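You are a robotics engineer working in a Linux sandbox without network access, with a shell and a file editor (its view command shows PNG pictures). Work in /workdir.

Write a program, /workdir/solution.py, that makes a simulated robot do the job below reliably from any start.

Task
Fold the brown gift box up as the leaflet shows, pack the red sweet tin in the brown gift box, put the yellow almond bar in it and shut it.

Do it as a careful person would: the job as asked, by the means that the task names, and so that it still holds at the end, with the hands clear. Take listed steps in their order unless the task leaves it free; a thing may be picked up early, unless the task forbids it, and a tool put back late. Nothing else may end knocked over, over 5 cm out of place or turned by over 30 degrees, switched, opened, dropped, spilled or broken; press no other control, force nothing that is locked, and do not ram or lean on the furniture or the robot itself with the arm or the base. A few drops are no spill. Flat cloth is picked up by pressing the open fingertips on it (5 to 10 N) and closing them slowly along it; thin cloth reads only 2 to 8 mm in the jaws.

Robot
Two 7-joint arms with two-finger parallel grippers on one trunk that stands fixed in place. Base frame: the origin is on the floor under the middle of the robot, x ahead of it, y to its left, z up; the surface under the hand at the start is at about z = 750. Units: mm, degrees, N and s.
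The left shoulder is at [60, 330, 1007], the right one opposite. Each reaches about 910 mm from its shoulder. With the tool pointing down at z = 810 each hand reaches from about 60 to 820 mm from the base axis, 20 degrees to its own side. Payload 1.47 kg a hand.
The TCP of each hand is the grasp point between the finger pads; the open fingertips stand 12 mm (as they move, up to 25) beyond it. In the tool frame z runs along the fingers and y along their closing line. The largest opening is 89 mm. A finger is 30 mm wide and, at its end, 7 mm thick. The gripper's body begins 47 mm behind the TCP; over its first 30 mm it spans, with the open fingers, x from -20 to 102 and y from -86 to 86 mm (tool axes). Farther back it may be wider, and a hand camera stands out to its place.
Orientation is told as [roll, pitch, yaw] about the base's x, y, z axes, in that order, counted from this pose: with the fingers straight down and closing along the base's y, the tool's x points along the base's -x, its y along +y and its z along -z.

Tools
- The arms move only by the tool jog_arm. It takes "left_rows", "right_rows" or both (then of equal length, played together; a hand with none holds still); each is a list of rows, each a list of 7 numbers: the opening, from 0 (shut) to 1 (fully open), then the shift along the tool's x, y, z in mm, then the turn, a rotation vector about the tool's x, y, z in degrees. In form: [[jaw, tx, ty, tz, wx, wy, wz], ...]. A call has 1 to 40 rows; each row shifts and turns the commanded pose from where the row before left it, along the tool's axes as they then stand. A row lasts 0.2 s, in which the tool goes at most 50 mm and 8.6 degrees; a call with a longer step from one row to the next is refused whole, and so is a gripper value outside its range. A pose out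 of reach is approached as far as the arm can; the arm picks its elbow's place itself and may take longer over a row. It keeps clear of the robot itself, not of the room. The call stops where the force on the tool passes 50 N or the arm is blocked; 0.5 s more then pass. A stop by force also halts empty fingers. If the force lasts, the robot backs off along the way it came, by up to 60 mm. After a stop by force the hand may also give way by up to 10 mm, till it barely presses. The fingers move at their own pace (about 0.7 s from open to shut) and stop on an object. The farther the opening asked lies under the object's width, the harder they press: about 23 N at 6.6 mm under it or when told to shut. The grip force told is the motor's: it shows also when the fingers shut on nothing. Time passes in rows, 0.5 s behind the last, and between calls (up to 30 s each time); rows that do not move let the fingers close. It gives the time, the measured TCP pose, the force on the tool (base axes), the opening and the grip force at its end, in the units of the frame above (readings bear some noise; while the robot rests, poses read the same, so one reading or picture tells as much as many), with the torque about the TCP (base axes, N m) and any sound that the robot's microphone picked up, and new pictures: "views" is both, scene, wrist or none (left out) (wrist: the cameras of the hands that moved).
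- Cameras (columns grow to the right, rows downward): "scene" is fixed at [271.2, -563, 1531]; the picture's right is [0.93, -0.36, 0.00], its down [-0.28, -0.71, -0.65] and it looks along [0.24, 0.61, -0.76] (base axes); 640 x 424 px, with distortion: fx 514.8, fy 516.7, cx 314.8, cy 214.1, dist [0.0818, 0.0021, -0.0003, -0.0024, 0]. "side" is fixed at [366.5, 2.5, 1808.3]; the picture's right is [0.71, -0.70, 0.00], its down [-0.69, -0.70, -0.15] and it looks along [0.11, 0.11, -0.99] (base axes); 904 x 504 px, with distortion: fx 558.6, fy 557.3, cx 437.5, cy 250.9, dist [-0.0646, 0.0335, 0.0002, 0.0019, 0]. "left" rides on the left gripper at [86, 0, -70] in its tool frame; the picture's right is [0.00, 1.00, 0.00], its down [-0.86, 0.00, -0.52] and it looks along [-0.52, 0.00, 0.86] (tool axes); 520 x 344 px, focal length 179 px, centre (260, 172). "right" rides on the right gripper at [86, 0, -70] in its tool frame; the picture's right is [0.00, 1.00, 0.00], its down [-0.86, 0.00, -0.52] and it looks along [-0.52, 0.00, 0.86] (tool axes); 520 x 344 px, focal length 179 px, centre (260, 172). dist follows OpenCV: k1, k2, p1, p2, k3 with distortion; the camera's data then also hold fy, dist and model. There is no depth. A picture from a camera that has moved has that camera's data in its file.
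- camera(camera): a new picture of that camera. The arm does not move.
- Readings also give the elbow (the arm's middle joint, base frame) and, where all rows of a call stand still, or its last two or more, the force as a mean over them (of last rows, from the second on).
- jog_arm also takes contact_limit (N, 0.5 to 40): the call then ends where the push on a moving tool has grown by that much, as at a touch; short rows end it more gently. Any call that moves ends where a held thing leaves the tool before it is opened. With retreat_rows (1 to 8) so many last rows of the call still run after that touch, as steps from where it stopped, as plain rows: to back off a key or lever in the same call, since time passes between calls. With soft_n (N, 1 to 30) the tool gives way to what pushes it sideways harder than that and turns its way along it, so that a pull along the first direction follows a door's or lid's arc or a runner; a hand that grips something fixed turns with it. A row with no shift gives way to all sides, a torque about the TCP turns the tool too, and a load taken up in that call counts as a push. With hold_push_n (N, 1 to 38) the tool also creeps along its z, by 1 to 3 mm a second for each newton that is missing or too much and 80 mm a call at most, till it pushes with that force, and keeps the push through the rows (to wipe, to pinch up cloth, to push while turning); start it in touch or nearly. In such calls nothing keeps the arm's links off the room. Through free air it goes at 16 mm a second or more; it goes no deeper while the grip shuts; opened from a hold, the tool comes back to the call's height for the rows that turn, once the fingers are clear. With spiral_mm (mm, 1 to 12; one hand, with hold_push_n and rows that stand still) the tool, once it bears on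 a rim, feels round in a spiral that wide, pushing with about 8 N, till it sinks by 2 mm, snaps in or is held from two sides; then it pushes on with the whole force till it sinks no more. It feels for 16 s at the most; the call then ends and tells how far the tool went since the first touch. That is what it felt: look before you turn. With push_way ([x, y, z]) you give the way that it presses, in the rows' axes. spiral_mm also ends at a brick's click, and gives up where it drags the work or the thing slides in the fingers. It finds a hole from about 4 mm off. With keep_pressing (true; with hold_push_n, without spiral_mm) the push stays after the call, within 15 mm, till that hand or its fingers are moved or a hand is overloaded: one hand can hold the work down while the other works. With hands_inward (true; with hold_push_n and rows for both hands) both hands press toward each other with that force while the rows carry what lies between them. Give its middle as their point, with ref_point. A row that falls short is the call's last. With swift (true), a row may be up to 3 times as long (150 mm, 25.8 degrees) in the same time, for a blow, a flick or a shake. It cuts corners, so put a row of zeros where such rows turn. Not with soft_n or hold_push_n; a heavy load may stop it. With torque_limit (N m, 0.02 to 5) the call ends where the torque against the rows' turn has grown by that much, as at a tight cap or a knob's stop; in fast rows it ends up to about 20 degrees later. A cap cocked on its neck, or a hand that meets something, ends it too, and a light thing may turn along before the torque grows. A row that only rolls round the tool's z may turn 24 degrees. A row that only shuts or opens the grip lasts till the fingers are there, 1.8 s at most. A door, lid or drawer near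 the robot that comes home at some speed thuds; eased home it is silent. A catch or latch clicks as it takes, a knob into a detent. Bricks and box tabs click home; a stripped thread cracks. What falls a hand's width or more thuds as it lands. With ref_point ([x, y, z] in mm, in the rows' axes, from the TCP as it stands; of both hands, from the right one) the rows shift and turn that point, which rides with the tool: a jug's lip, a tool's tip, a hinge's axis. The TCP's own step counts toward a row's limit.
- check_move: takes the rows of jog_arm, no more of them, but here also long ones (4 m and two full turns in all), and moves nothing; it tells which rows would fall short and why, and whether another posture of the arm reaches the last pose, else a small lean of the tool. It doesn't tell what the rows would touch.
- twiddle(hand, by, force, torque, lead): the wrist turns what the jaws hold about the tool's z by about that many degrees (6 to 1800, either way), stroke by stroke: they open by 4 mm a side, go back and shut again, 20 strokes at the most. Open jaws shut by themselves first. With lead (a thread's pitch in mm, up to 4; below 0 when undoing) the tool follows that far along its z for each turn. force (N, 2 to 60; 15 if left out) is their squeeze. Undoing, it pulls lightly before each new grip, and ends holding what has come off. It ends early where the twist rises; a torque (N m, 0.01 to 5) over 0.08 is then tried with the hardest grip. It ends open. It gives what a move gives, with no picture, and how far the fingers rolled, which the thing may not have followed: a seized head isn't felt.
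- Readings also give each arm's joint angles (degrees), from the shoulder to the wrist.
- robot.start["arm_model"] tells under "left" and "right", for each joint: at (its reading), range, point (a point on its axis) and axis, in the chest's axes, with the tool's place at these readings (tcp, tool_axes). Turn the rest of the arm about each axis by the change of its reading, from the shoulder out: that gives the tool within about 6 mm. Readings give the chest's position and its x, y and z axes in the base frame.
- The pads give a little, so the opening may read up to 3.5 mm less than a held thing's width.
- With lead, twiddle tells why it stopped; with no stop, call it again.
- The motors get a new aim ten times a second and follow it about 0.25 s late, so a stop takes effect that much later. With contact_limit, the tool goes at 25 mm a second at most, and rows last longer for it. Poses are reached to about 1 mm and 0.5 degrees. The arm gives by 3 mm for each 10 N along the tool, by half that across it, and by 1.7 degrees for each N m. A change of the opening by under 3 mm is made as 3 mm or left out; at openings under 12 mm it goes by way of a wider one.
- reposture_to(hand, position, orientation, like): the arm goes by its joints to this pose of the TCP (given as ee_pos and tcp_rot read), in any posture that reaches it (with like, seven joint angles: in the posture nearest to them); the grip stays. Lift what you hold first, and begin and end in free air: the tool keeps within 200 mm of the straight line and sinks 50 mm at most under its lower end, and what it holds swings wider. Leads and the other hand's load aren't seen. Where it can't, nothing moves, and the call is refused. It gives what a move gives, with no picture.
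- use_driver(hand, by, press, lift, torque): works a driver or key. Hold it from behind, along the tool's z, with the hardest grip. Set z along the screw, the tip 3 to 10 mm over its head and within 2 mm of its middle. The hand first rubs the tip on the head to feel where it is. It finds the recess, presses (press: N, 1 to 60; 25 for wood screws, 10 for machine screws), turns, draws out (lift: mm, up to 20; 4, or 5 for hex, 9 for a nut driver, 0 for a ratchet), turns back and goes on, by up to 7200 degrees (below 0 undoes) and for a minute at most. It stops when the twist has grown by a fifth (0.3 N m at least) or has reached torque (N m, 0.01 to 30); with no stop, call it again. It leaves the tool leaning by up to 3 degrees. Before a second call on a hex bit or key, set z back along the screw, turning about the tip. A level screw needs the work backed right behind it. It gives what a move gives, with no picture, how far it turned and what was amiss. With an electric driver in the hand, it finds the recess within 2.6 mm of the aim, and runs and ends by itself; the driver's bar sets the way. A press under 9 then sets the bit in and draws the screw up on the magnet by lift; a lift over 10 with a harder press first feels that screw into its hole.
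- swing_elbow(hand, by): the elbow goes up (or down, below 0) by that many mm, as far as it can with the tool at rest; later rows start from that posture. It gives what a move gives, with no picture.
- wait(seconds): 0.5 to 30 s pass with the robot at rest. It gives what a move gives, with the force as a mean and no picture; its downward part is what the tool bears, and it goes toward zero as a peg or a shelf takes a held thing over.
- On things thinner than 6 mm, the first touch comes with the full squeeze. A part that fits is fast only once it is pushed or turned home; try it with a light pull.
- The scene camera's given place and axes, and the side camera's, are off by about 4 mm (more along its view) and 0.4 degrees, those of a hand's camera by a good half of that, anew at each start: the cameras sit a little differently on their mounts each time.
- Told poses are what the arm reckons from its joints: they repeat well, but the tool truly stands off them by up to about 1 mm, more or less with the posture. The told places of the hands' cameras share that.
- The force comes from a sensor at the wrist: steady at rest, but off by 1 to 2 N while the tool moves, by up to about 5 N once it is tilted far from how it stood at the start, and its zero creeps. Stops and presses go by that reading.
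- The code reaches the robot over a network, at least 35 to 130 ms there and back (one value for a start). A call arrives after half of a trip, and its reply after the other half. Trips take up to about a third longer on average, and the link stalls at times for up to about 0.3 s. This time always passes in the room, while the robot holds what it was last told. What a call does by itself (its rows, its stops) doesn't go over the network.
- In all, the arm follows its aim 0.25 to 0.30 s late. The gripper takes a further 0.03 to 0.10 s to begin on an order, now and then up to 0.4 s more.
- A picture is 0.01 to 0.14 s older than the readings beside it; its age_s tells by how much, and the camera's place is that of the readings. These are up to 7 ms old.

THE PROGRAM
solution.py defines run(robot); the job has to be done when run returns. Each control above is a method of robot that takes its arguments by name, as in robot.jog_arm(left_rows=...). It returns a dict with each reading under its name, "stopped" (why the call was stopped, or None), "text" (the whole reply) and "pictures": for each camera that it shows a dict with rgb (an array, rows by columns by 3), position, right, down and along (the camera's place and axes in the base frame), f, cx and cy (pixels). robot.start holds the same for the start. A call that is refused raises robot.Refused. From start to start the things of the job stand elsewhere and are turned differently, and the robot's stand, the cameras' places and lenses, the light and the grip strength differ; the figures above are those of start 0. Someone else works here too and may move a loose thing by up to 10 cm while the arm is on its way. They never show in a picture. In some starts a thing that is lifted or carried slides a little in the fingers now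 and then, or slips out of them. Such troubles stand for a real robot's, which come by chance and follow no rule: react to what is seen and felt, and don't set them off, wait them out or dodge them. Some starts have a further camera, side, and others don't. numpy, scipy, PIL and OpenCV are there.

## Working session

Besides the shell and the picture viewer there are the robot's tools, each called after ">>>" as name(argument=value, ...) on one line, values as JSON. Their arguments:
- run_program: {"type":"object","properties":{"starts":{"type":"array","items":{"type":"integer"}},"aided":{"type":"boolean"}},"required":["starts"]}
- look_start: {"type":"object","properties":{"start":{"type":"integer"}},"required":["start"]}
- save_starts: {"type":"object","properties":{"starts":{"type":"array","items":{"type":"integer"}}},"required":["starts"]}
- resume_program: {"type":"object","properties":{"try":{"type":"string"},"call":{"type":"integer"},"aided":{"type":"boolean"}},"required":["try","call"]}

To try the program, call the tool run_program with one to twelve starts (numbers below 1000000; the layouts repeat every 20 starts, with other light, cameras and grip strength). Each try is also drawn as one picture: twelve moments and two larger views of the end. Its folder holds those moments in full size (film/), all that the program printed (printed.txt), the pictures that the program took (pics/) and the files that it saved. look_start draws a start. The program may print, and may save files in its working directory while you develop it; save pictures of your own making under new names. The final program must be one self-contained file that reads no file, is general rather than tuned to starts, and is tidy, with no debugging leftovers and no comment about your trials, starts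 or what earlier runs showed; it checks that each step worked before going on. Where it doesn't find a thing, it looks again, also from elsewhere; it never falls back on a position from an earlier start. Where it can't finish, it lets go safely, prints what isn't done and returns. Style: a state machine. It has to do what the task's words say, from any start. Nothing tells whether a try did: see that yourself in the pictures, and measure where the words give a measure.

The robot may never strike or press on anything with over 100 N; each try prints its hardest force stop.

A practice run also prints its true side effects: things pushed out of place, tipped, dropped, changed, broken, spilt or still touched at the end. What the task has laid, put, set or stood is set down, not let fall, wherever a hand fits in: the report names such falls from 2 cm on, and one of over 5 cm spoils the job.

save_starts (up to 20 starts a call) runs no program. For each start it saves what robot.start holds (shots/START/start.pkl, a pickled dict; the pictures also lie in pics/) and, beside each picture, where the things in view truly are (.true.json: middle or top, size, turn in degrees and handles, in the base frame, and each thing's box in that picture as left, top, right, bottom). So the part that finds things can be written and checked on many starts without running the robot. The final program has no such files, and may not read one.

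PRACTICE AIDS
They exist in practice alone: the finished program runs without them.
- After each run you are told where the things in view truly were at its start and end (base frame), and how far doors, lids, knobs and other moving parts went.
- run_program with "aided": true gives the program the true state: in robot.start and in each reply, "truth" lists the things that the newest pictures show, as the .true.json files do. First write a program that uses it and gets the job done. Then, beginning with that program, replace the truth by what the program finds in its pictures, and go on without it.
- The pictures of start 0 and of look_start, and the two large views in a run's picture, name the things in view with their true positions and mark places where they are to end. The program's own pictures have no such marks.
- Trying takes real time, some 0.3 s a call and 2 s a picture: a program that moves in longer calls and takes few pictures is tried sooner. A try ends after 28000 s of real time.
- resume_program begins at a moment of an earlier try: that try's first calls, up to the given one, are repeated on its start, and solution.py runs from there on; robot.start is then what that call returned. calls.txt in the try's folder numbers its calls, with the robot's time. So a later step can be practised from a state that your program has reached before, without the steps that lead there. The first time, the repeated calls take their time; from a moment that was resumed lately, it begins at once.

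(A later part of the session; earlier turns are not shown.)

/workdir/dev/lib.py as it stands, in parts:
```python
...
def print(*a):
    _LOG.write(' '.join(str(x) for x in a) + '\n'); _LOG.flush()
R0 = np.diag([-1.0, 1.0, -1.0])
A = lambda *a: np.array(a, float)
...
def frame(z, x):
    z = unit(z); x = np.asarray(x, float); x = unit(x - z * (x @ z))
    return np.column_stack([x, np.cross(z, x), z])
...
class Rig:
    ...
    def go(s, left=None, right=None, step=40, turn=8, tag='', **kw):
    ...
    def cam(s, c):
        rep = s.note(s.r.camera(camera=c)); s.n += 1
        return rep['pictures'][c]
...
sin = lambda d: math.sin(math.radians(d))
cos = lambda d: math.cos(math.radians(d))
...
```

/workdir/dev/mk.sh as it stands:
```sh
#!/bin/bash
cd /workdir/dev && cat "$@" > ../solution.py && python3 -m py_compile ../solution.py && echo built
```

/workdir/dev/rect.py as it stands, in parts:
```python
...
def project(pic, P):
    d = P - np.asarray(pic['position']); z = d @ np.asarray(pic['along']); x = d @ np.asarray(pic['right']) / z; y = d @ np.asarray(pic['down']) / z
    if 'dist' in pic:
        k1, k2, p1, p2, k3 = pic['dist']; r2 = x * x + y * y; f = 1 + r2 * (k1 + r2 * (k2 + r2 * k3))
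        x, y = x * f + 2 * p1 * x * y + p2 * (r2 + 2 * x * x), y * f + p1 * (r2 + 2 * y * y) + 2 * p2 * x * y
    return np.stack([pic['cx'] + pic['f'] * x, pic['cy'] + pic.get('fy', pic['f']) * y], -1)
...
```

View /workdir/start0/pics/000_side.png

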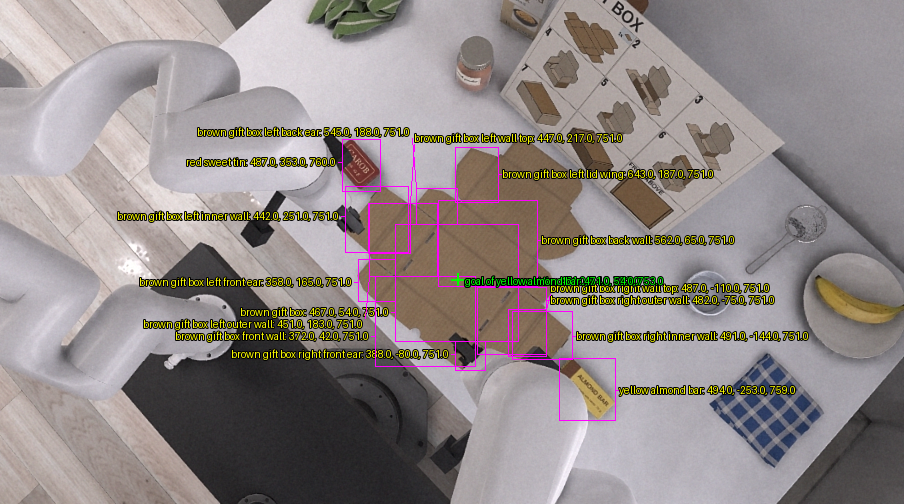

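```bash
cd /workdir; python3 -c "import mujoco" 2>&1 | tail -1; cat dev/e7.py; echo; cat dev/e8.py; for r in 008 009; do echo == $r; cat runs/${r}_start0/log.txt | cut -c1-170 | head -50; done
```

```text
def run(robot):
    g = Rig(robot); B = Box((466.6, 54), 7.0)
    QL = Rx(-50) @ Rz(90) @ R0
    j = 0.3; off = (-15, 0, 0)
    QR = R0; o = (-15, 0, 0); Y = -30
    g.go(left=[B.tip(35, 60, 150, QL, j, off), B.tip(35, 10, 8, QL, j, off)], right=[B.tip(-135, Y, 200, R0, 0, o), B.tip(-135, Y, 5, R0, 0, o)])
    r = g.go(left=[g.cmd['left'] + (j, 6)], hold_push_n=25, keep_pressing=True, push_way=list((B.R @ QL).T @ A(0, 0, -1)), tag='hold')
    r = g.go(right=[B.tip(-135, Y, -4, QR, 0, o) + (9,)], contact_limit=2, tag='touch')
    p, R = g.cmd['right']; way = list(R.T @ B.R @ A(1, 0, 0))
    g.go(right=[(p + A(0, 0, .3), R, 0, 7)], hold_push_n=7, push_way=way, tag='push')
    p, R = g.cmd['right']
    g.go(right=[(p + B.R @ A(63 * (1 - cos(a)), 0, 63 * sin(a)), R, 0) for a in (3, 6, 10, 15, 20)], hold_push_n=6, push_way=way, tag='lift')
    g.angles()
    B = Box(truebox(g).c, 7.0)
    def at(a):
        # tip 12 mm below the wall's edge
        if a <= 90: return B.tip(-64 - 63 * cos(a) - 1.5 * sin(a), Y, 1.5 + 63 * sin(a) - min(12, a / 4), QR, 0, o)
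        return B.tip(-64 - 52 * cos(a) - 1.5 * sin(a), Y, 1.5 + 52 * sin(a) - 1.5 * cos(a), QR, 0, o)
    def show(tag):
        a = g.truth['front wall']['now']; F = B.R.T @ A(*g.last['right_mean force']); q = B.inv(g.meas('right')[0])
        print(tag, 'angle', a, 'F', F.round(2).tolist(), 'tcp', q, g.truth['brown gift box']['centre'], g.truth['brown gift box']['tilt'])
    cur = 20
    for top in (45, 70, 90, 110, 130, 150):
        for a in range(cur + 5, top + 1, 10) if False else np.linspace(cur, top, 4)[1:]:
            g.go(right=[at(b) for b in np.linspace(cur, a, 4)[1:]] + [at(a) + (3,)]); cur = a; show(f'up {a:.0f}')
        for d in (4, 10, 20, 30, 45, 60):
            a = top - d
            if a < 25: break
            g.go(right=[at(b) for b in np.linspace(cur, a, 3)[1:]] + [at(a) + (3,)]); cur = a; show(f'  dn {a:.0f}')
            if g.truth['front wall']['now'] > a + 6: break
        cur = int(cur)
    g.go(right=[B.tip(-160, Y, 100, QR)])
    for k in range(3):
        g.note(robot.wait(seconds=10)); g.angles()
    g.cam('right'); g.cam('left'); g.cam('side'); g.cam('scene'); g.angles()


def run(robot):
    g = Rig(robot); B = Box((466.6, 54), 7.0)
    QL = Rx(-50) @ Rz(90) @ R0
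    j = 0.3; off = (-15, 0, 0); Y = -25
    g.go(left=[B.tip(25, 60, 150, QL, j, off), B.tip(25, 0, 8, QL, j, off)], right=[B.tip(-135, Y, 200, R0, 0)])
    r = g.go(left=[g.cmd['left'] + (j, 6)], hold_push_n=30, keep_pressing=True, push_way=list((B.R @ QL).T @ A(0, 0, -1)))
    def trial(side, N, dz, yaw=0, angs=(3, 6, 9), lean=0):
        t = g.truth['front wall']; B = Box(t['pivot'], math.degrees(math.atan2(-t['axis'][0], t['axis'][1])))
        if side == 'flat': QR = Ry(-lean) @ Rz(-90 + yaw) @ R0; o = (0, 7, 0)
        else: QR = Ry(-lean) @ Rz(yaw) @ R0; o = (-15, 0, 0)
        x = -63 - 6 - (15 if side == 'flat' else 7) * abs(sin(yaw))
        g.go(right=[B.tip(x, Y, 30, QR, 0, o), B.tip(x, Y, 3, QR, 0, o)])
        g.note(robot.jog_arm(right_rows=[[0, 0, 0, 1, 0, 0, 0]] * 7, contact_limit=2)); g.sync('right')
        p, R = g.cmd['right']; z0 = p[2]; way = list(R.T @ B.R @ A(1, 0, 0))
        g.go(right=[(p + A(0, 0, dz), R, 0, 7)], hold_push_n=N, push_way=way)
        p, R = g.cmd['right']; F1 = B.R.T @ g.force('right'); q = B.inv(p + R @ (A(*o) + A(0, 0, tiplen(0))))
        g.go(right=[(p + B.R @ A(63 * (1 - cos(a)), 0, 63 * sin(a)), R, 0) for a in angs], hold_push_n=N, push_way=way)
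        a = g.truth['front wall']['now']
        print(side, N, dz, yaw, lean, '| tip', q, 'dz', round(p[2] - z0, 1), 'F', F1, '-> rise', round(g.cmd['right'][0][2] - z0, 1), 'edge', round(63 * sin(a), 1), 'F', B.R.T @ g.force('right'))
        return a, B, QR, o
    def back(B, QR, o):
        p, R = g.cmd['right']
        g.go(right=[(p + B.R @ A(-15, 0, 0), R, 0, 1), B.tip(-85, Y, 30, QR, 0, o)])
        a = g.truth['front wall']['now']
        if a > 0.5:
            print('   left at', a)
            g.go(right=[B.tip(-50, Y, 30, QR), B.tip(-50, Y, 2.2, QR) + (4,), B.tip(-50, Y, 30, QR)])
    for c in [('narrow', 5, 0), ('narrow', 8, 0), ('narrow', 8, -0.7), ('narrow', 12, -0.7), ('narrow', 8, -0.7, 30), ('narrow', 8, -.7, 0, (3, 6, 9), 2),
              ('flat', 4, 0), ('flat', 7, 0), ('flat', 7, -0.7), ('flat', 11, -0.7), ('flat', 7, -0.7, -20), ('flat', 7, -.7, 0, (3, 6, 9), 2), ('flat', 7, -.7, 0, (9,)), ('flat', 7, -.7, 0, range(1, 10))]:
        a, B, QR, o = trial(*c); back(B, QR, o)
    for k in range(4):
        a, B, QR, o = trial('flat', 9, -0.7, 0, (3, 6, 10, 15, 20, 25))
        if a > 15: break
        back(B, QR, o)
    g.angles()
== 008
[2] hold t=6.2 l p=[498.9  77.4 779.8] err=[-0.1 -0.1 -5.6] rerr=0.6 F=[-8.5  7.1 26.2] w=27.6  
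[3] touch t=8.2 r p=[320.4   5.9 774.4] err=[-1.  -0.   4.2] rerr=0.2 F=[0.4 0.1 0.1] w=0.0 STOP row 7 (right hand): contact was asked; the command 
[4] push t=10.8 r p=[331.1   7.1 774.5] err=[10.7  1.2 -0.2] rerr=0.3 F=[-4.7 -0.3  1.1] w=0.0  
[5] lift t=12.5 r p=[338.2   8.1 796. ] err=[ 3.3  0.5 -0. ] rerr=0.4 F=[ 0.1 -0.1 -0.2] w=0.0  
   ANG {} [469.0, 53.0, 751.0] -83.0 0
up 28 angle 0.3 F [0.11, 0.04, 0.16] tcp [-135.9  -29.7   47.5] [469.0, 53.0, 751.0] 0
up 37 angle 0.3 F [0.15, 0.05, 0.14] tcp [-130.7  -30.    54. ] [469.0, 53.0, 751.0] 0
up 45 angle 0.3 F [-0.05, 0.36, -0.01] tcp [-125.4  -29.7   58.5] [469.0, 53.0, 751.0] 0
  dn 41 angle 0.3 F [0.12, 0.31, 0.01] tcp [-128.2  -29.7   56.9] [469.0, 53.0, 751.0] 0
  dn 35 angle 0.3 F [0.25, 0.29, 0.08] tcp [-132.   -29.8   53.1] [469.0, 53.0, 751.0] 0
  dn 25 angle 0.3 F [0.16, 0.27, 0.26] tcp [-137.3  -29.8   46.2] [469.0, 53.0, 751.0] 0
up 40 angle 0.3 F [-0.05, 0.11, 0.13] tcp [-128.3  -30.1   56.1] [469.0, 53.0, 751.0] 0
up 55 angle 0.3 F [0.24, 0.08, 0.13] tcp [-117.1  -29.8   65.3] [469.0, 53.0, 751.0] 0
up 70 angle 0.3 F [0.1, 0.31, 0.29] tcp [-102.3  -29.8   72.4] [469.0, 53.0, 751.0] 0
  dn 66 angle 0.3 F [0.33, 0.07, 0.17] tcp [-106.5  -30.1   70.9] [469.0, 53.0, 751.0] 0
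  dn 60 angle 0.3 F [0.26, 0.28, 0.15] tcp [-112.4  -30.    67.7] [469.0, 53.0, 751.0] 0
  dn 50 angle 0.3 F [0.23, 0.1, 0.32] tcp [-121.1  -30.    61.2] [469.0, 53.0, 751.0] 0
  dn 40 angle 0.3 F [0.17, 0.2, 0.39] tcp [-128.5  -30.4   55.8] [469.0, 53.0, 751.0] 0
  dn 25 angle 0.3 F [0.37, 0.22, 0.14] tcp [-137.1  -30.1   45.5] [469.0, 53.0, 751.0] 0
up 47 angle 0.3 F [0.14, 0.14, 0.06] tcp [-123.7  -30.4   59.7] [469.0, 53.0, 751.0] 0
up 68 angle 0.3 F [0.23, 0.2, 0.26] tcp [-104.3  -30.    71.7] [469.0, 53.0, 751.0] 0
up 90 angle 0.3 F [0.21, 0.18, 0.15] tcp [-80.6 -29.7  76.8] [469.0, 53.0, 751.0] 0
  dn 86 angle 0.3 F [0.23, 0.01, -0.06] tcp [-85.4 -30.1  76.2] [469.0, 53.0, 751.0] 0
  dn 80 angle 0.3 F [0.39, 0.04, 0.3] tcp [-91.6 -29.9  75.5] [469.0, 53.0, 751.0] 0
  dn 70 angle 0.3 F [0.25, 0.08, 0.13] tcp [-102.4  -29.9   72.6] [469.0, 53.0, 751.0] 0
  dn 60 angle 0.3 F [0.34, 0.31, 0.11] tcp [-111.7  -29.8   68.3] [469.0, 53.0, 751.0] 0
  dn 45 angle 0.3 F [0.12, 0.13, 0.33] tcp [-124.8  -29.3   58.9] [469.0, 53.0, 751.0] 0
  dn 30 angle 0.3 F [0.23, 0.26, 0.24] tcp [-134.6  -29.9   50.2] [469.0, 53.0, 751.0] 0
up 57 angle 0.3 F [0.15, 0.32, 0.18] tcp [-115.8  -29.6   66.5] [469.0, 53.0, 751.0] 0
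up 83 angle 0.3 F [0.16, 0.17, 0.18] tcp [-88.7 -30.3  75.6] [469.0, 53.0, 751.0] 0
up 110 angle 0.3 F [0.28, -0.07, 0.48] tcp [-63.3 -29.9  74.3] [469.0, 53.0, 751.0] 0
  dn 106 angle 0.3 F [0.19, 0.06, 0.02] tcp [-66.5 -30.   76.1] [469.0, 53.0, 751.0] 0
  dn 100 angle 0.3 F [0.42, 0.24, 0.24] tcp [-71.9 -30.   77.4] [469.0, 53.0, 751.0] 0
  dn 90 angle 0.3 F [0.17, 0.03, 0.26] tcp [-81.1 -30.   76.8] [469.0, 53.0, 751.0] 0
  dn 80 angle 0.3 F [0.33, 0.21, 0.06] tcp [-91.6 -30.1  75.7] [469.0, 53.0, 751.0] 0
  dn 65 angle 0.3 F [0.19, 0.11, 0.08] tcp [-107.4  -29.7   70.7] [469.0, 53.0, 751.0] 0
  dn 50 angle 0.3 F [0.03, 0.12, 0.33] tcp [-121.2  -30.    61.8] [469.0, 53.0, 751.0] 0
up 77 angle 0.3 F [0.0, 0.25, 0.13] tcp [-95.9 -30.   74.8] [469.0, 53.0, 751.0] 0
up 103 angle 0.3 F [0.18, 0.18, 0.21] tcp [-69.1 -29.9  76.4] [469.0, 53.0, 751.0] 0
up 130 angle 0.3 F [0.03, 0.33, 0.21] tcp [-46.8 -29.9  66.3] [469.0, 53.0, 751.0] 0
  dn 126 angle 0.3 F [0.06, 0.17, 0.15] tcp [-50.2 -29.9  68.7] [469.0, 53.0, 751.0] 0
  dn 120 angle 0.3 F [0.21, 0.26, 0.05] tcp [-54.6 -29.7  71.2] [469.0, 53.0, 751.0] 0
  dn 110 angle 0.3 F [0.14, 0.22, 0.16] tcp [-63.3 -29.7  75. ] [469.0, 53.0, 751.0] 0
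  dn 100 angle 0.3 F [0.16, 0.21, 0.15] tcp [-72.1 -29.7  77. ] [469.0, 53.0, 751.0] 0
  dn 85 angle 0.3 F [0.05, 0.17, 0.3] tcp [-87.1 -30.   76.3] [469.0, 53.0, 751.0] 0
  dn 70 angle 0.3 F [-0.13, 0.19, 0.17] tcp [-102.9  -29.7   73. ] [469.0, 53.0, 751.0] 0
up 97 angle 0.3 F [0.04, 0.09, 0.02] tcp [-74.8 -30.1  77.5] [469.0, 53.0, 751.0] 0
up 123 angle 0.3 F [0.37, 0.05, 0.17] tcp [-52.7 -30.5  69.4] [469.0, 53.0, 751.0] 0
up 150 angle 0.3 F [0.12, 0.33, 0.26] tcp [-35.6 -30.   52.5] [469.0, 53.0, 751.0] 0
  dn 146 angle 0.3 F [0.08, 0.05, 0.32] tcp [-37.3 -29.5  56. ] [469.0, 53.0, 751.0] 0
== 009
narrow 5 0 0 0 | tip [-63.5 -24.9   0.2] dz 0.1 F [-4.8 -1.8  2.7] -> rise 7.0 edge 7.1 F [-4.   0.4 -1.6]
narrow 8 0 0 0 | tip [-63.1 -24.5   0.1] dz -0.3 F [-7.4 -0.3  3.4] -> rise 7.2 edge 7.4 F [-6.7  0.2 -1. ]
narrow 8 -0.7 0 0 | tip [-63.1 -24.2   0.3] dz -0.2 F [-8.4 -0.   5.3] -> rise 5.9 edge 6.1 F [-7.2  0.8 -1. ]
[15]  t=31.7 r p=[331.3   9.4 780.6] err=[5.3 0.1 3.4] rerr=0.8 F=[-0.1  0.4  0.5] w=0.0  
narrow 12 -0.7 0 0 | tip [-37.5 -25.2   3.3] dz 0.3 F [-1.5  0.3  2.7] -> rise 8.8 edge 0.0 F [0.1 0.1 0.2]
narrow 8 -0.7 30 0 | tip [-65.6 -24.1  -0. ] dz 0.0 F [-8.  -0.8  5. ] -> rise 6.9 edge 6.9 F [-6.   1.3 -1.4]
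narrow 8 -0.7 0 2 | tip [-63.5 -25.1   1.3] dz 0.0 F [-7.9 -0.7  5.6] -> rise 6.8 edge 7.0 F [-7.6  1.  -0.4]
flat 4 0 0 0 | tip [-56.8 -24.3   2.7] dz 1.3 F [-2.3 -0.1  4.5] -> rise 9.7 edge 0.0 F [0.3 0.6 0. ]
flat 7 0 0 0 | tip [-62.3 -25.   -0.1] dz 0.1 F [-7.  -0.2  3.2] -> rise 7.7 edge 7.6 F [-6.2  1.3 -0.9]
flat 7 -0.7 0 0 | tip [-62.1 -24.4   0.1] dz -0.1 F [-5.7 -0.1  4.2] -> rise 7.3 edge 7.4 F [-6.4  1.8 -1.1]
flat 11 -0.7 0 0 | tip [-61.6 -24.8  -0.1] dz -0.4 F [-11.3  -1.7   7.2] -> rise 5.9 edge 6.0 F [-8.1  0.6 -1. ]
   left at 0.6
[44]  t=91.0 r p=[336.9  12.8 779.9] err=[6.  0.7 2.7] rerr=0.9 F=[ 0.3  0.1 -0.1] w=0.0  
flat 7 -0.7 -20 0 | tip [-66.9 -25.    0.1] dz -0.1 F [-7.1 -1.2  5.3] -> rise 7.2 edge 7.0 F [-5.4  2.3 -1.5]
flat 7 -0.7 0 2 | tip [-55.3 -23.4   3.2] dz 2.4 F [-3.7 -0.   6.6] -> rise 9.3 edge -0.0 F [-0.1  0.1  0. ]
flat 7 -0.7 0 0 | tip [-62.6 -25.4   0. ] dz 0.0 F [-7.1 -1.4  5.1] -> rise 6.3 edge 6.4 F [-5.5  0.1 -1.5]
flat 7 -0.7 0 0 | tip [-62.3 -24.    0.2] dz 0.0 F [-7.9 -1.4  5.3] -> rise 7.1 edge 7.1 F [-6.3  1.5 -1.3]
flat 9 -0.7 0 0 | tip [-62.3 -24.9   0.2] dz 0.1 F [-9.  -1.2  5.6] -> rise 25.6 edge 0.0 F [-0.3 -0.1  0.1]
flat 9 -0.7 0 0 | tip [-62.3 -24.3  -0.1] dz -0.1 F [-8.7 -0.2  5.9] -> rise 25.8 edge 0.1 F [ 0.2 -0.2  0.1]
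flat 9 -0.7 0 0 | tip [-62.  -24.6   0.2] dz 0.1 F [-9.3 -3.4  6.6] -> rise 25.3 edge 3.3 F [0.4 0.5 1.1]
   left at 3.0
flat 9 -0.7 0 0 | tip [-62.2 -24.5   0. ] dz 0.0 F [-8.2 -1.5  5.7] -> rise 23.4 edge 26.5 F [-5.5  1.3 -2.3]
   ANG {'front wall': 25} [473.0, 53.0, 751.0] -82.0 0
```

```bash
cd /workdir; python3 - <<'E'
import json,math,numpy as np
np.set_printoptions(precision=0,suppress=True,linewidth=200)
for s in range(20):
    T={}
    for c in ('side','scene','left','right'):
        try:
            for t in json.load(open(f'shots/{s}/pics/000_{c}.true.json'))['things']: T[t['name']]=t
        except Exception as e: pass
    b=T['brown gift box']; a=math.radians(b['yaw']+90); R=np.array([[math.cos(a),math.sin(a)],[-math.sin(a),math.cos(a)]])
    o=[f"{s:2d} box {b['centre'][:2]} {b['yaw']+90:.0f}"]
    for n,t in T.items():
        if n.startswith('brown gift') or 'goal' in n: continue
        p=t.get('centre') or t.get('top')
        o.append(f"{n[:9]} {R@(np.array(p[:2])-b['centre'][:2])} {((t.get('yaw',0)-b['yaw']+90)%180-90):.0f}")
    print(' | '.join(o))
print(T['red sweet tin'])
E
```

```text
 0 box [467.0, 54.0] 7 | red sweet [ 56. 294.] -11 | yellow al [ -11. -308.] -8
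 1 box [523.0, 21.0] -4 | red sweet [-13. 283.] 7 | yellow al [  50. -328.] 4
 2 box [531.0, -23.0] 1 | red sweet [  2. 283.] 10 | yellow al [  -1. -336.] -4
 3 box [572.0, -99.0] -4 | red sweet [  2. 308.] 6 | yellow al [  50. -308.] 4
 4 box [516.0, -102.0] 16 | red sweet [103. 289.] -3 | yellow al [ -59. -298.] -15
 5 box [483.0, 132.0] 4 | red sweet [ 36. 283.] -17 | yellow al [ -14. -341.] -5
 6 box [464.0, 4.0] 9 | red sweet [ 83. 289.] -6 | yellow al [  -5. -321.] -19
 7 box [520.0, -35.0] 1 | red sweet [ 38. 285.] -6 | yellow al [  30. -330.] 8
 8 box [567.0, 109.0] -3 | red sweet [ 17. 290.] 4 | yellow al [  45. -314.] -1
 9 box [524.0, 8.0] -17 | red sweet [-66. 285.] 28 | yellow al [ 123. -294.] 15
10 box [515.0, 51.0] 11 | red sweet [100. 290.] 0 | yellow al [ -33. -316.] -4
11 box [474.0, 49.0] 1 | red sweet [ 41. 308.] 8 | yellow al [   4. -306.] 6
12 box [478.0, -35.0] -7 | red sweet [-13. 294.] 11 | yellow al [  61. -320.] 7
13 box [469.0, 12.0] 6 | red sweet [ 49. 287.] 6 | yellow al [  -2. -324.] 2
14 box [521.0, 21.0] -18 | red sweet [-58. 277.] 8 | yellow al [ 116. -305.] 13 | napkin [ 413. -494.] -72
15 box [563.0, -23.0] 30 | red sweet [183. 228.] -26 | yellow al [-137. -312.] -26
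16 box [577.0, 106.0] 13 | red sweet [ 75. 292.] -6 | yellow al [ -50. -316.] -13
17 box [563.0, 0.0] 0 | red sweet [ 31. 304.] 4 | yellow al [  39. -311.] 5
18 box [520.0, 6.0] -11 | red sweet [-35. 304.] 24 | yellow al [  90. -304.] 11
19 box [482.0, 25.0] -11 | red sweet [-36. 285.] -15 | yellow al [  78. -321.] 2
{'name': 'red sweet tin', 'centre': [501.0, 312.0, 760.0], 'size': [92.0, 56.0, 20.0], 'yaw': -116.0, 'tilt': 0, 'foot_top_z': [750.0, 770.0], 'box': [447, 127, 499, 163]}
```

```bash
cd /workdir
ls runs/00[234]_start0/pics | head -60; ls w; cat dev/e1.py | head -40
```

```text
runs/002_start0/pics:
000_left.json
000_left.png
000_right.json
000_right.png
000_scene.json
000_scene.png
000_side.json
000_side.png
001_left.json
001_left.png
001_right.json
001_right.png
002_right.json
002_right.png
005_right.json
005_right.png
007_right.json
007_right.png
010_right.json
010_right.png
011_left.json
011_left.png
013_right.json
013_right.png

runs/003_start0/pics:
000_left.json
000_left.png
000_right.json
000_right.png
000_scene.json
000_scene.png
000_side.json
000_side.png
015_scene.json
015_scene.png
016_right.json
016_right.png
017_left.json
017_left.png

runs/004_start0/pics:
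022_right.json
022_right.png
023_left.json
023_left.png
024_side.json
024_side.png
025_scene.json
025_scene.png
all_scene0.png
all_scene1.png
all_side0.png
all_side1.png
blank.npy
box0.png
l.png
leaf0.png
m.png

def run(robot):
    g = Rig(robot)
    print(type(robot.start.get('truth')), [t['name'] for t in robot.start['truth']] if isinstance(robot.start.get('truth'), list) else robot.start.get('truth'))
    # leaflet
    rep = g.go(left=[(A(420,330,1000), R0, 1)], right=[(A(680,60,1010), Ry(-25)@R0, 1)], views='wrist')
    print(rep['text']); print(rep.keys())
    rep = g.go(right=[(A(560,60,900), Ry(25)@R0, 1)], views='wrist')
    # the other gripper from the side
    rep = g.go(left=[(A(500,130,900), R0, 1)], right=[(A(380,-60,900), frame([0,1,-.3],[0,0,1]), 1)] )
    print(rep['text'])
    g.cam('right')
    g.go(left=[(A(500,130,900), Rz(-90)@R0, 1)], right=[(A(500,20,860), frame([0,1,0.2],[0,0,1]), 1)] )
    g.cam('right')
    g.go(left=[(A(500,130,900), Rz(-90)@R0, 0, 6)] )
    g.cam('right'); g.cam('left')
    g.go(left=[(A(500,130,900), Rz(0)@R0, 0, 6)] )
    g.cam('right')
    print(g.truth.keys())
```

```bash
cd /workdir; cat > dev/e11.py <<'E'

def run(robot):
    g = Rig(robot); t0 = time.time()
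    c = robot.start['pictures']['side']
    P = A(*c['position']) + 600 * A(*c['along'])
    print('P', P)
    P = A(440, 20, 1250)
    g.go(left=[(A(350, 420, 1000), R0, 1)], right=[(P, frame([0, 1, 0], [0, 0, -1]), 0)], tag='a', swift=True, step=100, turn=20)
    g.cam('side')
    g.go(right=[(P, frame([0, 1, 0], [-1, 0, 0]), 0)], tag='b', swift=True, step=100, turn=20)
    g.cam('side')
    g.go(right=[(P, frame([0, 1, 0], [0, 0, -1]), 1)], tag='c', swift=True, step=100, turn=20)
    g.cam('side')
    print('real', time.time() - t0, t0)
E
dev/mk.sh lib.py e11.py
```

```text
built
```

>>> run_program(starts=[0,1], aided=true)

```text
start 0: the program ran to its end; ended at 7 s after 6 calls; force stops 0; side effects: none; picture: runs/013_start0/film.png
truly, at the start (base frame, mm): brown gift box middle [467.0, 54.0, 751.0], turned -83.0 degrees; red sweet tin middle [487.0, 353.0, 760.0], turned -94.0 degrees; brown gift box inside top [471.0, 54.0, 753.0], turned -83.0 degrees; yellow almond bar middle [494.0, -253.0, 759.0], turned -91.0 degrees; brown gift box left inner wall middle [442.0, 251.0, 751.0], turned to 0.0 degrees (shut 90.0, open 0.0); brown gift box left wall top middle [447.0, 217.0, 751.0], turned to 0.0 degrees (shut 90.0, open 0.0); brown gift box left outer wall middle [451.0, 183.0, 751.0], turned to 0.0 degrees (shut 90.0, open 0.0); brown gift box left front ear middle [358.0, 165.0, 751.0], turned to -0.0 degrees (shut 90.0, open 0.0); brown gift box left back ear middle [545.0, 188.0, 751.0], turned to 0.0 degrees (shut 90.0, open 0.0); brown gift box right front ear middle [388.0, -80.0, 751.0], turned to -0.0 degrees (shut 90.0, open 0.0); brown gift box front wall middle [372.0, 42.0, 751.0], turned to 0.0 degrees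 (shut 90.0, open 0.0); brown gift box right outer wall middle [482.0, -75.0, 751.0], turned to 0.0 degrees (shut 90.0, open 0.0); brown gift box right wall top middle [487.0, -110.0, 751.0], turned to 0.0 degrees (shut 90.0, open 0.0); brown gift box right inner wall middle [491.0, -144.0, 751.0], turned to 0.0 degrees (shut 90.0, open 0.0); brown gift box back wall middle [562.0, 65.0, 751.0], turned to -0.0 degrees (shut 90.0, open 0.0); brown gift box left lid wing middle [643.0, 187.0, 751.0], turned to 0.0 degrees (shut 90.0, open 0.0)
truly, at the end (base frame, mm): brown gift box middle [467.0, 54.0, 751.0], turned -83.0 degrees; red sweet tin middle [487.0, 353.0, 760.0], turned -94.0 degrees; brown gift box inside top [471.0, 54.0, 753.0], turned -83.0 degrees; yellow almond bar middle [494.0, -253.0, 759.0], turned -91.0 degrees; brown gift box left inner wall middle [442.0, 251.0, 751.0], turned to 0.0 degrees (shut 90.0, open 0.0); brown gift box left wall top middle [447.0, 217.0, 751.0], turned to 0.0 degrees (shut 90.0, open 0.0); brown gift box left front ear middle [358.0, 165.0, 751.0], turned to -0.0 degrees (shut 90.0, open 0.0); brown gift box left outer wall middle [451.0, 183.0, 751.0], turned to 0.0 degrees (shut 90.0, open 0.0); brown gift box left back ear middle [545.0, 188.0, 751.0], turned to 0.0 degrees (shut 90.0, open 0.0); brown gift box left lid wing middle [643.0, 187.0, 751.0], turned to 0.0 degrees (shut 90.0, open 0.0)
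truly, parts that move: brown gift box left inner wall turns from 90 (shut) to 0 (open) degrees: 0 at the start, 0 to 0 on the way, 0 at the end; brown gift box left wall top turns from 90 (shut) to 0 (open) degrees: 0 at the start, 0 to 0 on the way, 0 at the end; brown gift box left outer wall turns from 90 (shut) to 0 (open) degrees: 0 at the start, 0 to 0 on the way, 0 at the end; brown gift box left front ear turns from 90 (shut) to 0 (open) degrees: -0 at the start, -0 to -0 on the way, -0 at the end; brown gift box left back ear turns from 90 (shut) to 0 (open) degrees: 0 at the start, 0 to 0 on the way, 0 at the end; brown gift box right front ear turns from 90 (shut) to 0 (open) degrees: -0 at the start, -0 to -0 on the way, -0 at the end; brown gift box front wall turns from 90 (shut) to 0 (open) degrees: 0 at the start, 0 to 0 on the way, 0 at the end; brown gift box right outer wall turns from 90 (shut) to 0 (open) degrees: 0 at the start, 0 to 0 on the way, 0 at the end

start 1: the program ran to its end; ended at 6 s after 6 calls; force stops 0; side effects: none; picture: runs/013_start1/film.png
truly, at the start (base frame, mm): brown gift box middle [523.0, 21.0, 751.0], turned -94.0 degrees; red sweet tin middle [530.0, 304.0, 760.0], turned -87.0 degrees; brown gift box inside top [527.0, 20.0, 753.0], turned -94.0 degrees; yellow almond bar middle [550.0, -310.0, 759.0], turned -90.0 degrees; brown gift box right inner wall middle [511.0, -178.0, 751.0], turned to 0.0 degrees (shut 90.0, open 0.0); brown gift box right front ear middle [421.0, -97.0, 751.0], turned to -0.0 degrees (shut 90.0, open 0.0); brown gift box right wall top middle [513.0, -144.0, 751.0], turned to 0.0 degrees (shut 90.0, open 0.0); brown gift box left front ear middle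 [436.0, 150.0, 751.0], turned to -0.0 degrees (shut 90.0, open 0.0); brown gift box right outer wall middle [515.0, -109.0, 751.0], turned to 0.0 degrees (shut 90.0, open 0.0); brown gift box left inner wall middle [535.0, 219.0, 751.0], turned to 0.0 degrees (shut 90.0, open 0.0); brown gift box left wall top middle [533.0, 185.0, 751.0], turned to 0.0 degrees (shut 90.0, open 0.0); brown gift box left outer wall middle [531.0, 150.0, 751.0], turned to 0.0 degrees (shut 90.0, open 0.0); brown gift box right back ear middle [609.0, -109.0, 751.0], turned to 0.0 degrees (shut 90.0, open 0.0); brown gift box front wall middle [428.0, 26.0, 751.0], turned to 0.0 degrees (shut 90.0, open 0.0); brown gift box left back ear middle [624.0, 138.0, 751.0], turned to 0.0 degrees (shut 90.0, open 0.0); brown gift box back wall middle [618.0, 15.0, 751.0], turned to -0.0 degrees (shut 90.0, open 0.0)
truly, at the end (base frame, mm): brown gift box middle [523.0, 21.0, 751.0], turned -94.0 degrees; red sweet tin middle [530.0, 304.0, 760.0], turned -87.0 degrees; brown gift box inside top [527.0, 20.0, 753.0], turned -94.0 degrees; yellow almond bar middle [550.0, -310.0, 759.0], turned -90.0 degrees; brown gift box left inner wall middle [535.0, 219.0, 751.0], turned to 0.0 degrees (shut 90.0, open 0.0); brown gift box left front ear middle [436.0, 150.0, 751.0], turned to -0.0 degrees (shut 90.0, open 0.0); brown gift box left wall top middle [533.0, 185.0, 751.0], turned to 0.0 degrees (shut 90.0, open 0.0); brown gift box left outer wall middle [531.0, 150.0, 751.0], turned to 0.0 degrees (shut 90.0, open 0.0)
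truly, parts that move: brown gift box right inner wall turns from 90 (shut) to 0 (open) degrees: 0 at the start, 0 to 0 on the way, 0 at the end; brown gift box right front ear turns from 90 (shut) to 0 (open) degrees: -0 at the start, -0 to -0 on the way, -0 at the end; brown gift box right wall top turns from 90 (shut) to 0 (open) degrees: 0 at the start, 0 to 0 on the way, 0 at the end; brown gift box left front ear turns from 90 (shut) to 0 (open) degrees: -0 at the start, -0 to -0 on the way, -0 at the end; brown gift box right outer wall turns from 90 (shut) to 0 (open) degrees: 0 at the start, 0 to 0 on the way, 0 at the end; brown gift box left inner wall turns from 90 (shut) to 0 (open) degrees: 0 at the start, 0 to 0 on the way, 0 at the end; brown gift box left wall top turns from 90 (shut) to 0 (open) degrees: 0 at the start, 0 to 0 on the way, 0 at the end; brown gift box left outer wall turns from 90 (shut) to 0 (open) degrees: 0 at the start, 0 to 0 on the way, 0 at the end
```

```bash
cd /workdir; for d in $(ls -dt runs/* | head -2); do echo $d; cat $d/log.txt | cut -c1-200; ls --full-time $d/pics/*.png | cut -c40-; done
```

```text
runs/013_start0
P [ 431.4   68.6 1215.5]
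[1] a t=2.5 l p=[350.2 419.7 999.8] err=[ 0.2 -0.3 -0.2] rerr=0.1 F=[-0.3 -0.4  0.2] w=88.8  
[1] a t=2.5 r p=[ 435.4   12.6 1241. ] err=[-4.6 -7.4 -9. ] rerr=8.4 F=[ 0.8  0.8 -0.7] w=0.0  
   TEXT ['right hand out of reach, approached as far as the arm can: row 7 (row 7: joint 2, 7 at its end (1 is at the shoulder); short by 13.0 mm and 8.0 degrees)', "left joints allow a turn about the
[3] b t=4.5 r p=[ 440.3   19.9 1250. ] err=[ 0.3 -0.1  0. ] rerr=0.3 F=[ 1.1  0.6 -0.7] w=0.0  
[5] c t=6.5 r p=[ 439.4   20.2 1250.7] err=[-0.6  0.2  0.7] rerr=11.1 F=[ 1.5  0.4 -0.9] w=88.8  
real 18.72002625465393 1798653406.9862049
-01 00:00:00.000000000 +0000 runs/013_start0/pics/000_left.png
-01 00:00:00.000000000 +0000 runs/013_start0/pics/000_right.png
-01 00:00:00.000000000 +0000 runs/013_start0/pics/000_scene.png
-01 00:00:00.000000000 +0000 runs/013_start0/pics/000_side.png
-01 00:00:00.000000000 +0000 runs/013_start0/pics/002_side.png
-01 00:00:00.000000000 +0000 runs/013_start0/pics/004_side.png
-01 00:00:00.000000000 +0000 runs/013_start0/pics/007_side.png
runs/013_start1
P [ 466.6   25.2 1214.9]
[1] a t=2.2 l p=[ 349.1  420.2 1000.2] err=[-0.9  0.2  0.2] rerr=0.2 F=[ 0.1 -0.1  0. ] w=88.8  
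[1] a t=2.2 r p=[ 437.8    4.9 1233.1] err=[ -2.2 -15.1 -16.9] rerr=9.6 F=[ 0.3  0.4 -0.1] w=0.0  
   TEXT ['right hand out of reach, approached as far as the arm can: row 6 (row 6: joint 2, 7 at its end (1 is at the shoulder); short by 23.0 mm and 9.0 degrees)', "left joints allow a turn about the
[3] b t=3.9 r p=[ 439.7   18.9 1250.5] err=[-0.3 -1.1  0.5] rerr=0.1 F=[ 0.1  0.3 -0.5] w=0.0  
[5] c t=5.7 r p=[ 438.4   20.3 1251.2] err=[-1.6  0.3  1.2] rerr=10.9 F=[-0.3  0.2 -0.1] w=88.8  
real 16.221703052520752 1798653402.2441127
-01 00:00:00.000000000 +0000 runs/013_start1/pics/000_left.png
-01 00:00:00.000000000 +0000 runs/013_start1/pics/000_right.png
-01 00:00:00.000000000 +0000 runs/013_start1/pics/000_scene.png
-01 00:00:00.000000000 +0000 runs/013_start1/pics/000_side.png
-01 00:00:00.000000000 +0000 runs/013_start1/pics/002_side.png
-01 00:00:00.000000000 +0000 runs/013_start1/pics/004_side.png
-01 00:00:00.000000000 +0000 runs/013_start1/pics/007_side.png
```

```bash
cd /workdir; cat > /tmp/gr.py <<'E'
import sys; sys.path.insert(0,'dev')
import numpy as np, cv2, json
from rect import project
from scipy.spatial.transform import Rotation as Rot
def frame(z,x):
    z=np.array(z,float);x=np.array(x,float);return np.column_stack([x,np.cross(z,x),z])
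out=[]
for f,R,ax in (('004',frame([0,1,0],[-1,0,0]),0),('002',frame([0,1,0],[0,0,-1]),1),('007',frame([0,1,0],[0,0,-1]),1)):
    pic=json.load(open('runs/013_start0/pics/000_side.json'))
    if 'fx' in pic: pic['f']=pic['fx']
    im=cv2.imread(f'runs/013_start0/pics/{f}_side.png')
    P=np.array([440,20,1250.]) if f!='002' else np.array([435.4,12.6,1241])
    S=1.6
    u,z=np.meshgrid(np.arange(-130,130,1/S),np.arange(-330,50,1/S))
    W=P+u[...,None]*R[:,ax]+z[...,None]*R[:,2]
    uv=project(pic,W).astype(np.float32)-.5
    v=cv2.remap(im,uv[...,0],uv[...,1],cv2.INTER_CUBIC)
    v=(255*(v/255.)**.6).astype(np.uint8)
    for zz in range(-300,50,50): v[int((zz+330)*S),::4]=(0,0,255); cv2.putText(v,str(zz),(2,int((zz+330)*S)),0,.4,(0,0,255))
    for uu in range(-100,101,50): v[::4,int((uu+130)*S)]=(0,0,255); cv2.putText(v,str(uu),(int((uu+130)*S),12),0,.4,(0,0,255))
    out.append(v)
cv2.imwrite('w/m.png',np.hstack(out))
E
python3 /tmp/gr.py || cat runs/013_start0/pics/000_side.json
```

```text
(no output)
```

View /workdir/w/m.png

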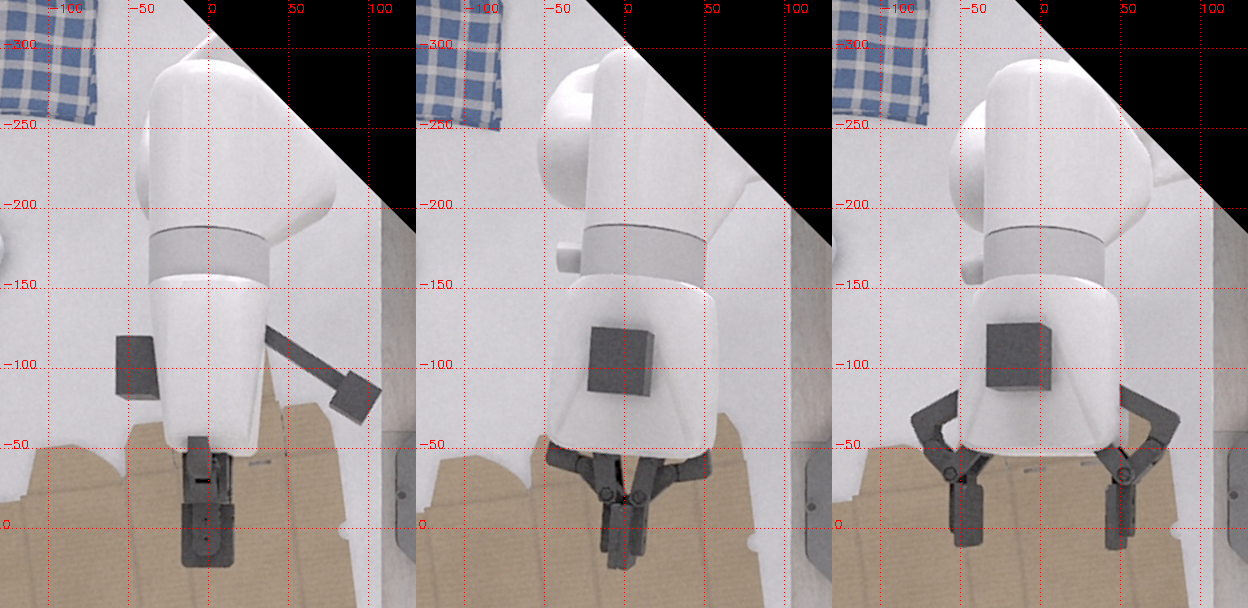

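```bash
cd /workdir
cat > dev/l2.py <<'E'
import math, time
import numpy as np
from scipy.spatial.transform import Rotation
np.set_printoptions(precision=1, suppress=True, linewidth=200)
_LOG = open('log.txt', 'w')
def log(*a):
    _LOG.write(' '.join(str(x) for x in a) + '\n'); _LOG.flush()

DOWN = np.diag([-1.0, 1.0, -1.0])
SIDE = {'left': 1, 'right': -1}
OTHER = {'left': 'right', 'right': 'left'}
def vec(*a): return np.array(a, float)
def sin(d): return math.sin(math.radians(d))
def cos(d): return math.cos(math.radians(d))
def turn(x, y, z): return Rotation.from_rotvec([x, y, z], degrees=True).as_matrix()
def turn_of(R): return Rotation.from_matrix(R).as_rotvec(degrees=True)
def attitude(pose): return turn(-pose[4], pose[3], 0) @ turn(0, 0, pose[5]) @ DOWN
def finger_reach(jaw):
    return math.sqrt(55.0 ** 2 - (35.5 - 44.4 * (1 - jaw)) ** 2) - 30.0

class Frame:
    def __init__(s, x, y, yaw, z=750.0):
        s.origin = vec(x, y, z); s.yaw = yaw; s.R = turn(0, 0, yaw)
    def point(s, *p): return s.origin + s.R @ vec(*p)
    def local(s, p): return s.R.T @ (np.asarray(p, float) - s.origin)
    def pose(s, at, lean=(0, 0), yaw=0, jaw=0, spot=(0, 0, 0)):
        pose = np.r_[0, 0, 0, (s.R @ vec(*lean, 0))[:2], yaw + s.yaw, jaw]
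        pose[:3] = s.point(*at) - attitude(pose) @ (vec(*spot) + vec(0, 0, finger_reach(jaw)))
        return pose

class Arms:
    def __init__(s, robot, yaws=None):
        s.robot = robot; s.reply = robot.start; s.truth = {}; s.n = 0; s.aim = {}; s.pics = {}
        s.note(robot.start)
        for h in SIDE:
            s.aim[h] = vec(0, 0, 0, 0, 0, 120 * SIDE[h] if yaws is None else yaws[h], min(1, s.reply[h + '_gripper_width'] / 88.8))
            s.aim[h] = s.measured(h)
    def note(s, rep):
        if 'left_ee_pos' in rep: s.reply = rep
        for t in (rep.get('truth') or []) if not isinstance(rep.get('truth'), dict) else rep['truth'].get('things', []):
            s.truth[t['name'].replace('brown gift box ', '')] = t
        return rep
    def measured(s, h):
        R = Rotation.from_euler('xyz', s.reply[h + '_tcp_rot'], degrees=True).as_matrix()
        up = R[:, 2]
        lean = up[:2] / max(np.hypot(*up[:2]), 1e-9) * math.degrees(math.acos(np.clip(up[2], -1, 1)))
        rest = turn(-lean[1], lean[0], 0).T @ R
        yaw = math.degrees(math.atan2(rest[1, 0], rest[0, 0]))
        yaw += 360 * round((s.aim[h][5] - yaw) / 360)
        return np.r_[s.reply[h + '_ee_pos'], lean, yaw, s.aim[h][6]]
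    def force(s, h): return vec(*s.reply[h + '_force'])
    def width(s, h): return s.reply[h + '_gripper_width']
    def spot(s, h, spot=(0, 0, 0)):
        p = s.measured(h)
        return p[:3] + attitude(p) @ (vec(*spot) + vec(0, 0, finger_reach(min(1, s.width(h) / 88.8))))
    def move(s, left=None, right=None, step=40, swing=8, still=0, tag='', **kw):
        ways = {h: list(w) for h, w in (('left', left), ('right', right)) if w is not None}
        paths = {}
        for h, way in ways.items():
            path = [s.aim[h]]
            for goal in way:
                a = path[-1]
                n = max(1, math.ceil(np.linalg.norm(goal[:3] - a[:3]) / step - 1e-6),
                        math.ceil((np.linalg.norm(goal[3:5] - a[3:5]) + abs(goal[5] - a[5])) / swing - 1e-6))
                path += [np.r_[a[:6] + (goal[:6] - a[:6]) * k / n, goal[6]] for k in range(1, n + 1)]
            paths[h] = path
        count = max(map(len, paths.values())) + still
        for path in paths.values(): path += [path[-1]] * (count - len(path))
        if step > 50 or swing > 8.5: kw['swift'] = True
        for i in range(0, count - 1, 40):
            rows = {}
            for h, path in paths.items():
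                part = path[i:i + 41]
                rows[h + '_rows'] = [[float(v) for v in np.r_[b[6], attitude(a).T @ (b[:3] - a[:3]), turn_of(attitude(a).T @ attitude(b))]] for a, b in zip(part, part[1:])]
                s.aim[h] = part[-1]
            k2 = dict(kw)
            if i + 41 < count: k2.pop('views', None)
            rep = s.note(s.robot.jog_arm(**rows, **k2)); s.n += 1
            short = 'out of reach' in rep['text']
            for h in paths:
                m = s.measured(h); e = m - s.aim[h]
                snd = [l for l in rep['text'].split('\n') if 'sound' in l or 'heard' in l or 'click' in l]
                if tag or rep['stopped'] or short or snd or np.abs(e[:6]).max() > 6:
                    log(f'[{s.n}] {tag} t={rep["clock"]} {h[0]} err={e[:6]} F={s.force(h)} w={s.width(h)}', ('STOP ' + str(rep['stopped']).replace('stopped in ', '')[:70]) if rep['stopped'] else '', snd or '', [l[:200] for l in rep['text'].split('\n') if 'out of reach' in l] or '')
                if rep['stopped'] or short or 'hold_push_n' in kw: s.aim[h] = m
            if rep['stopped'] or short: break
        return rep
    def go(s, h, *way, **kw): return s.move(**{h: way}, **kw)
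    def fly(s, left=None, right=None, **kw): return s.move(left, right, step=80, swing=18, **kw)
    def cam(s, *cs):
        for c in cs:
            s.pics[c] = s.note(s.robot.camera(camera=c))['pictures'][c]; s.n += 1
    def angles(s, tag=''):
        b = s.truth['brown gift box']
        log('   ANG', tag, f'n={s.n} t={s.reply["clock"]}', {k.replace('left ', 'L').replace('right ', 'R').replace(' wall', ''): round(t['now']) for k, t in s.truth.items() if 'now' in t and abs(t['now']) > 1.5}, b['centre'], b['yaw'] + 90, b['tilt'])
    def box(s):
        t = s.truth['brown gift box']; return Frame(*t['centre'][:2], t['yaw'] + 90)
def shifted(pose, d, jaw=None):
    return np.r_[pose[:3] + d, pose[3:6], pose[6] if jaw is None else jaw]
E
cat > dev/f1.py <<'E'

def press(g, h, pose, want=22):
    g.go(h, shifted(pose, (0, 0, 8)), shifted(pose, (0, 0, -3.5)), tag='press', still=1)

def run(robot):
    g = Arms(robot); B = g.box()
    HA = B.pose((-30, 0, 3), (-45, 0), -180, 1, (-16, 0, 0))
    def W(y, z, lean, r=140):
        return B.pose((64 + math.sqrt(r * r - z * z), y, z), (0, lean), 90, 0, (16, 0, 0))
    g.fly(left=[W(149, 120, 0), W(149, 4, 0)], right=[shifted(HA, (-30, -60, 150)), shifted(HA, (0, 0, 20))], still=2, tag='in')
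    press(g, 'right', HA)
    g.go('left', W(149, -4, 0), step=1, contact_limit=2, tag='touch')
    log('tip', B.local(g.spot('left', (16, 0, 0))))
    way = attitude(g.aim['left']).T @ B.R @ vec(0, -1, 0)
    g.go('left', g.aim['left'], still=6, hold_push_n=4, push_way=list(way), tag='push')
    q = B.local(g.spot('left', (16, 0, 0))); log('tip', q); g.angles()
    g.go('left', *[shifted(g.aim['left'], (0, 0, z)) for z in (2, 4, 6)], hold_push_n=4, push_way=list(way), tag='lift')
    q = B.local(g.spot('left', (16, 0, 0))); log('tip', q); g.angles()
    y = q[1]
    g.go('left', *[W(y - 2.5 * sin(a) - 0.5, 6 + 32 * sin(a), a) for a in range(8, 49, 8)], tag='roll'); g.angles()
    g.go('left', W(y - 6, 38, 58), W(y - 12, 42, 65), W(y - 28, 42, 65), tag='under'); g.angles()
    def S(a, r=140, y=113, lean=(0, 65), off=0):
        return B.pose((64 + r * cos(a) + off * sin(a), y, r * sin(a) - off * cos(a)), lean, 90, 0, (16, 0, 0))
    g.go('left', *[S(a, off=a / 4.5) for a in range(25, 106, 10)], tag='sweep'); g.angles()
    g.cam('scene')
    g.go('left', *[S(a, off=a / 4.5) for a in range(95, 34, -12)], tag='back'); g.angles()
    HB = B.pose((0, -200, 3), (0, -35), -90, .5, (-16, 0, 0))
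    g.go('right', shifted(HA, (-10, 0, 40)), tag='up')
    g.fly(right=[shifted(HB, (0, 0, 30))], still=1, tag='over')
    press(g, 'right', HB)
    g.go('left', *[S(a, off=a / 4.5) for a in range(45, 106, 10)], tag='sweep'); g.angles()
    def T(a, r, y, lean):
        return B.pose((64 + r * cos(a) + 1.5 * sin(a), y, 1.5 + r * sin(a) - 1.5 * cos(a)), lean, 90, 0, (0, 7, 0))
    log(attitude(T(120, 50, 0, (0, 0))))
    g.go('left', T(105, 120, 100, (22, 50)), T(112, 90, 75, (25, 35)), T(120, 52, 50, (18, 20)), tag='down'); g.angles()
    for a in (130, 140, 146, 152):
        g.go('left', T(a, 52, 50, (12, 12)), tag=f'fold {a}', step=10); g.angles()
    g.cam('scene')
    g.go('left', T(130, 52, 50, (18, 20)), T(115, 70, 75, (25, 35)), T(105, 120, 100, (22, 50)), S(95, off=20), S(80, off=20), S(65, off=20), S(65, y=180, off=20), tag='free'); g.angles()
    g.cam('scene'); g.angles()
E
dev/mk.sh l2.py f1.py; python3 - <<'E'
import os; os.chdir('/tmp')
exec(open('/workdir/dev/l2.py').read())
B=Frame(0,0,0)
print(attitude(B.pose((0,0,0),(0,0),90)).round(2), attitude(B.pose((0,0,0),(0,45),90)).round(2), attitude(B.pose((0,0,0),(-45,0),-180)).round(2), finger_reach(0),finger_reach(1),sep='\n')
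E
```

```text
built
[[-0. -1.  0.]
 [-1.  0.  0.]
 [ 0.  0. -1.]]
[[-0.  -1.   0. ]
 [-0.7  0.  -0.7]
 [ 0.7 -0.  -0.7]]
[[ 0.7  0.   0.7]
 [ 0.  -1.   0. ]
 [ 0.7  0.  -0.7]]
24.275132427291233
12.008927622589937
```

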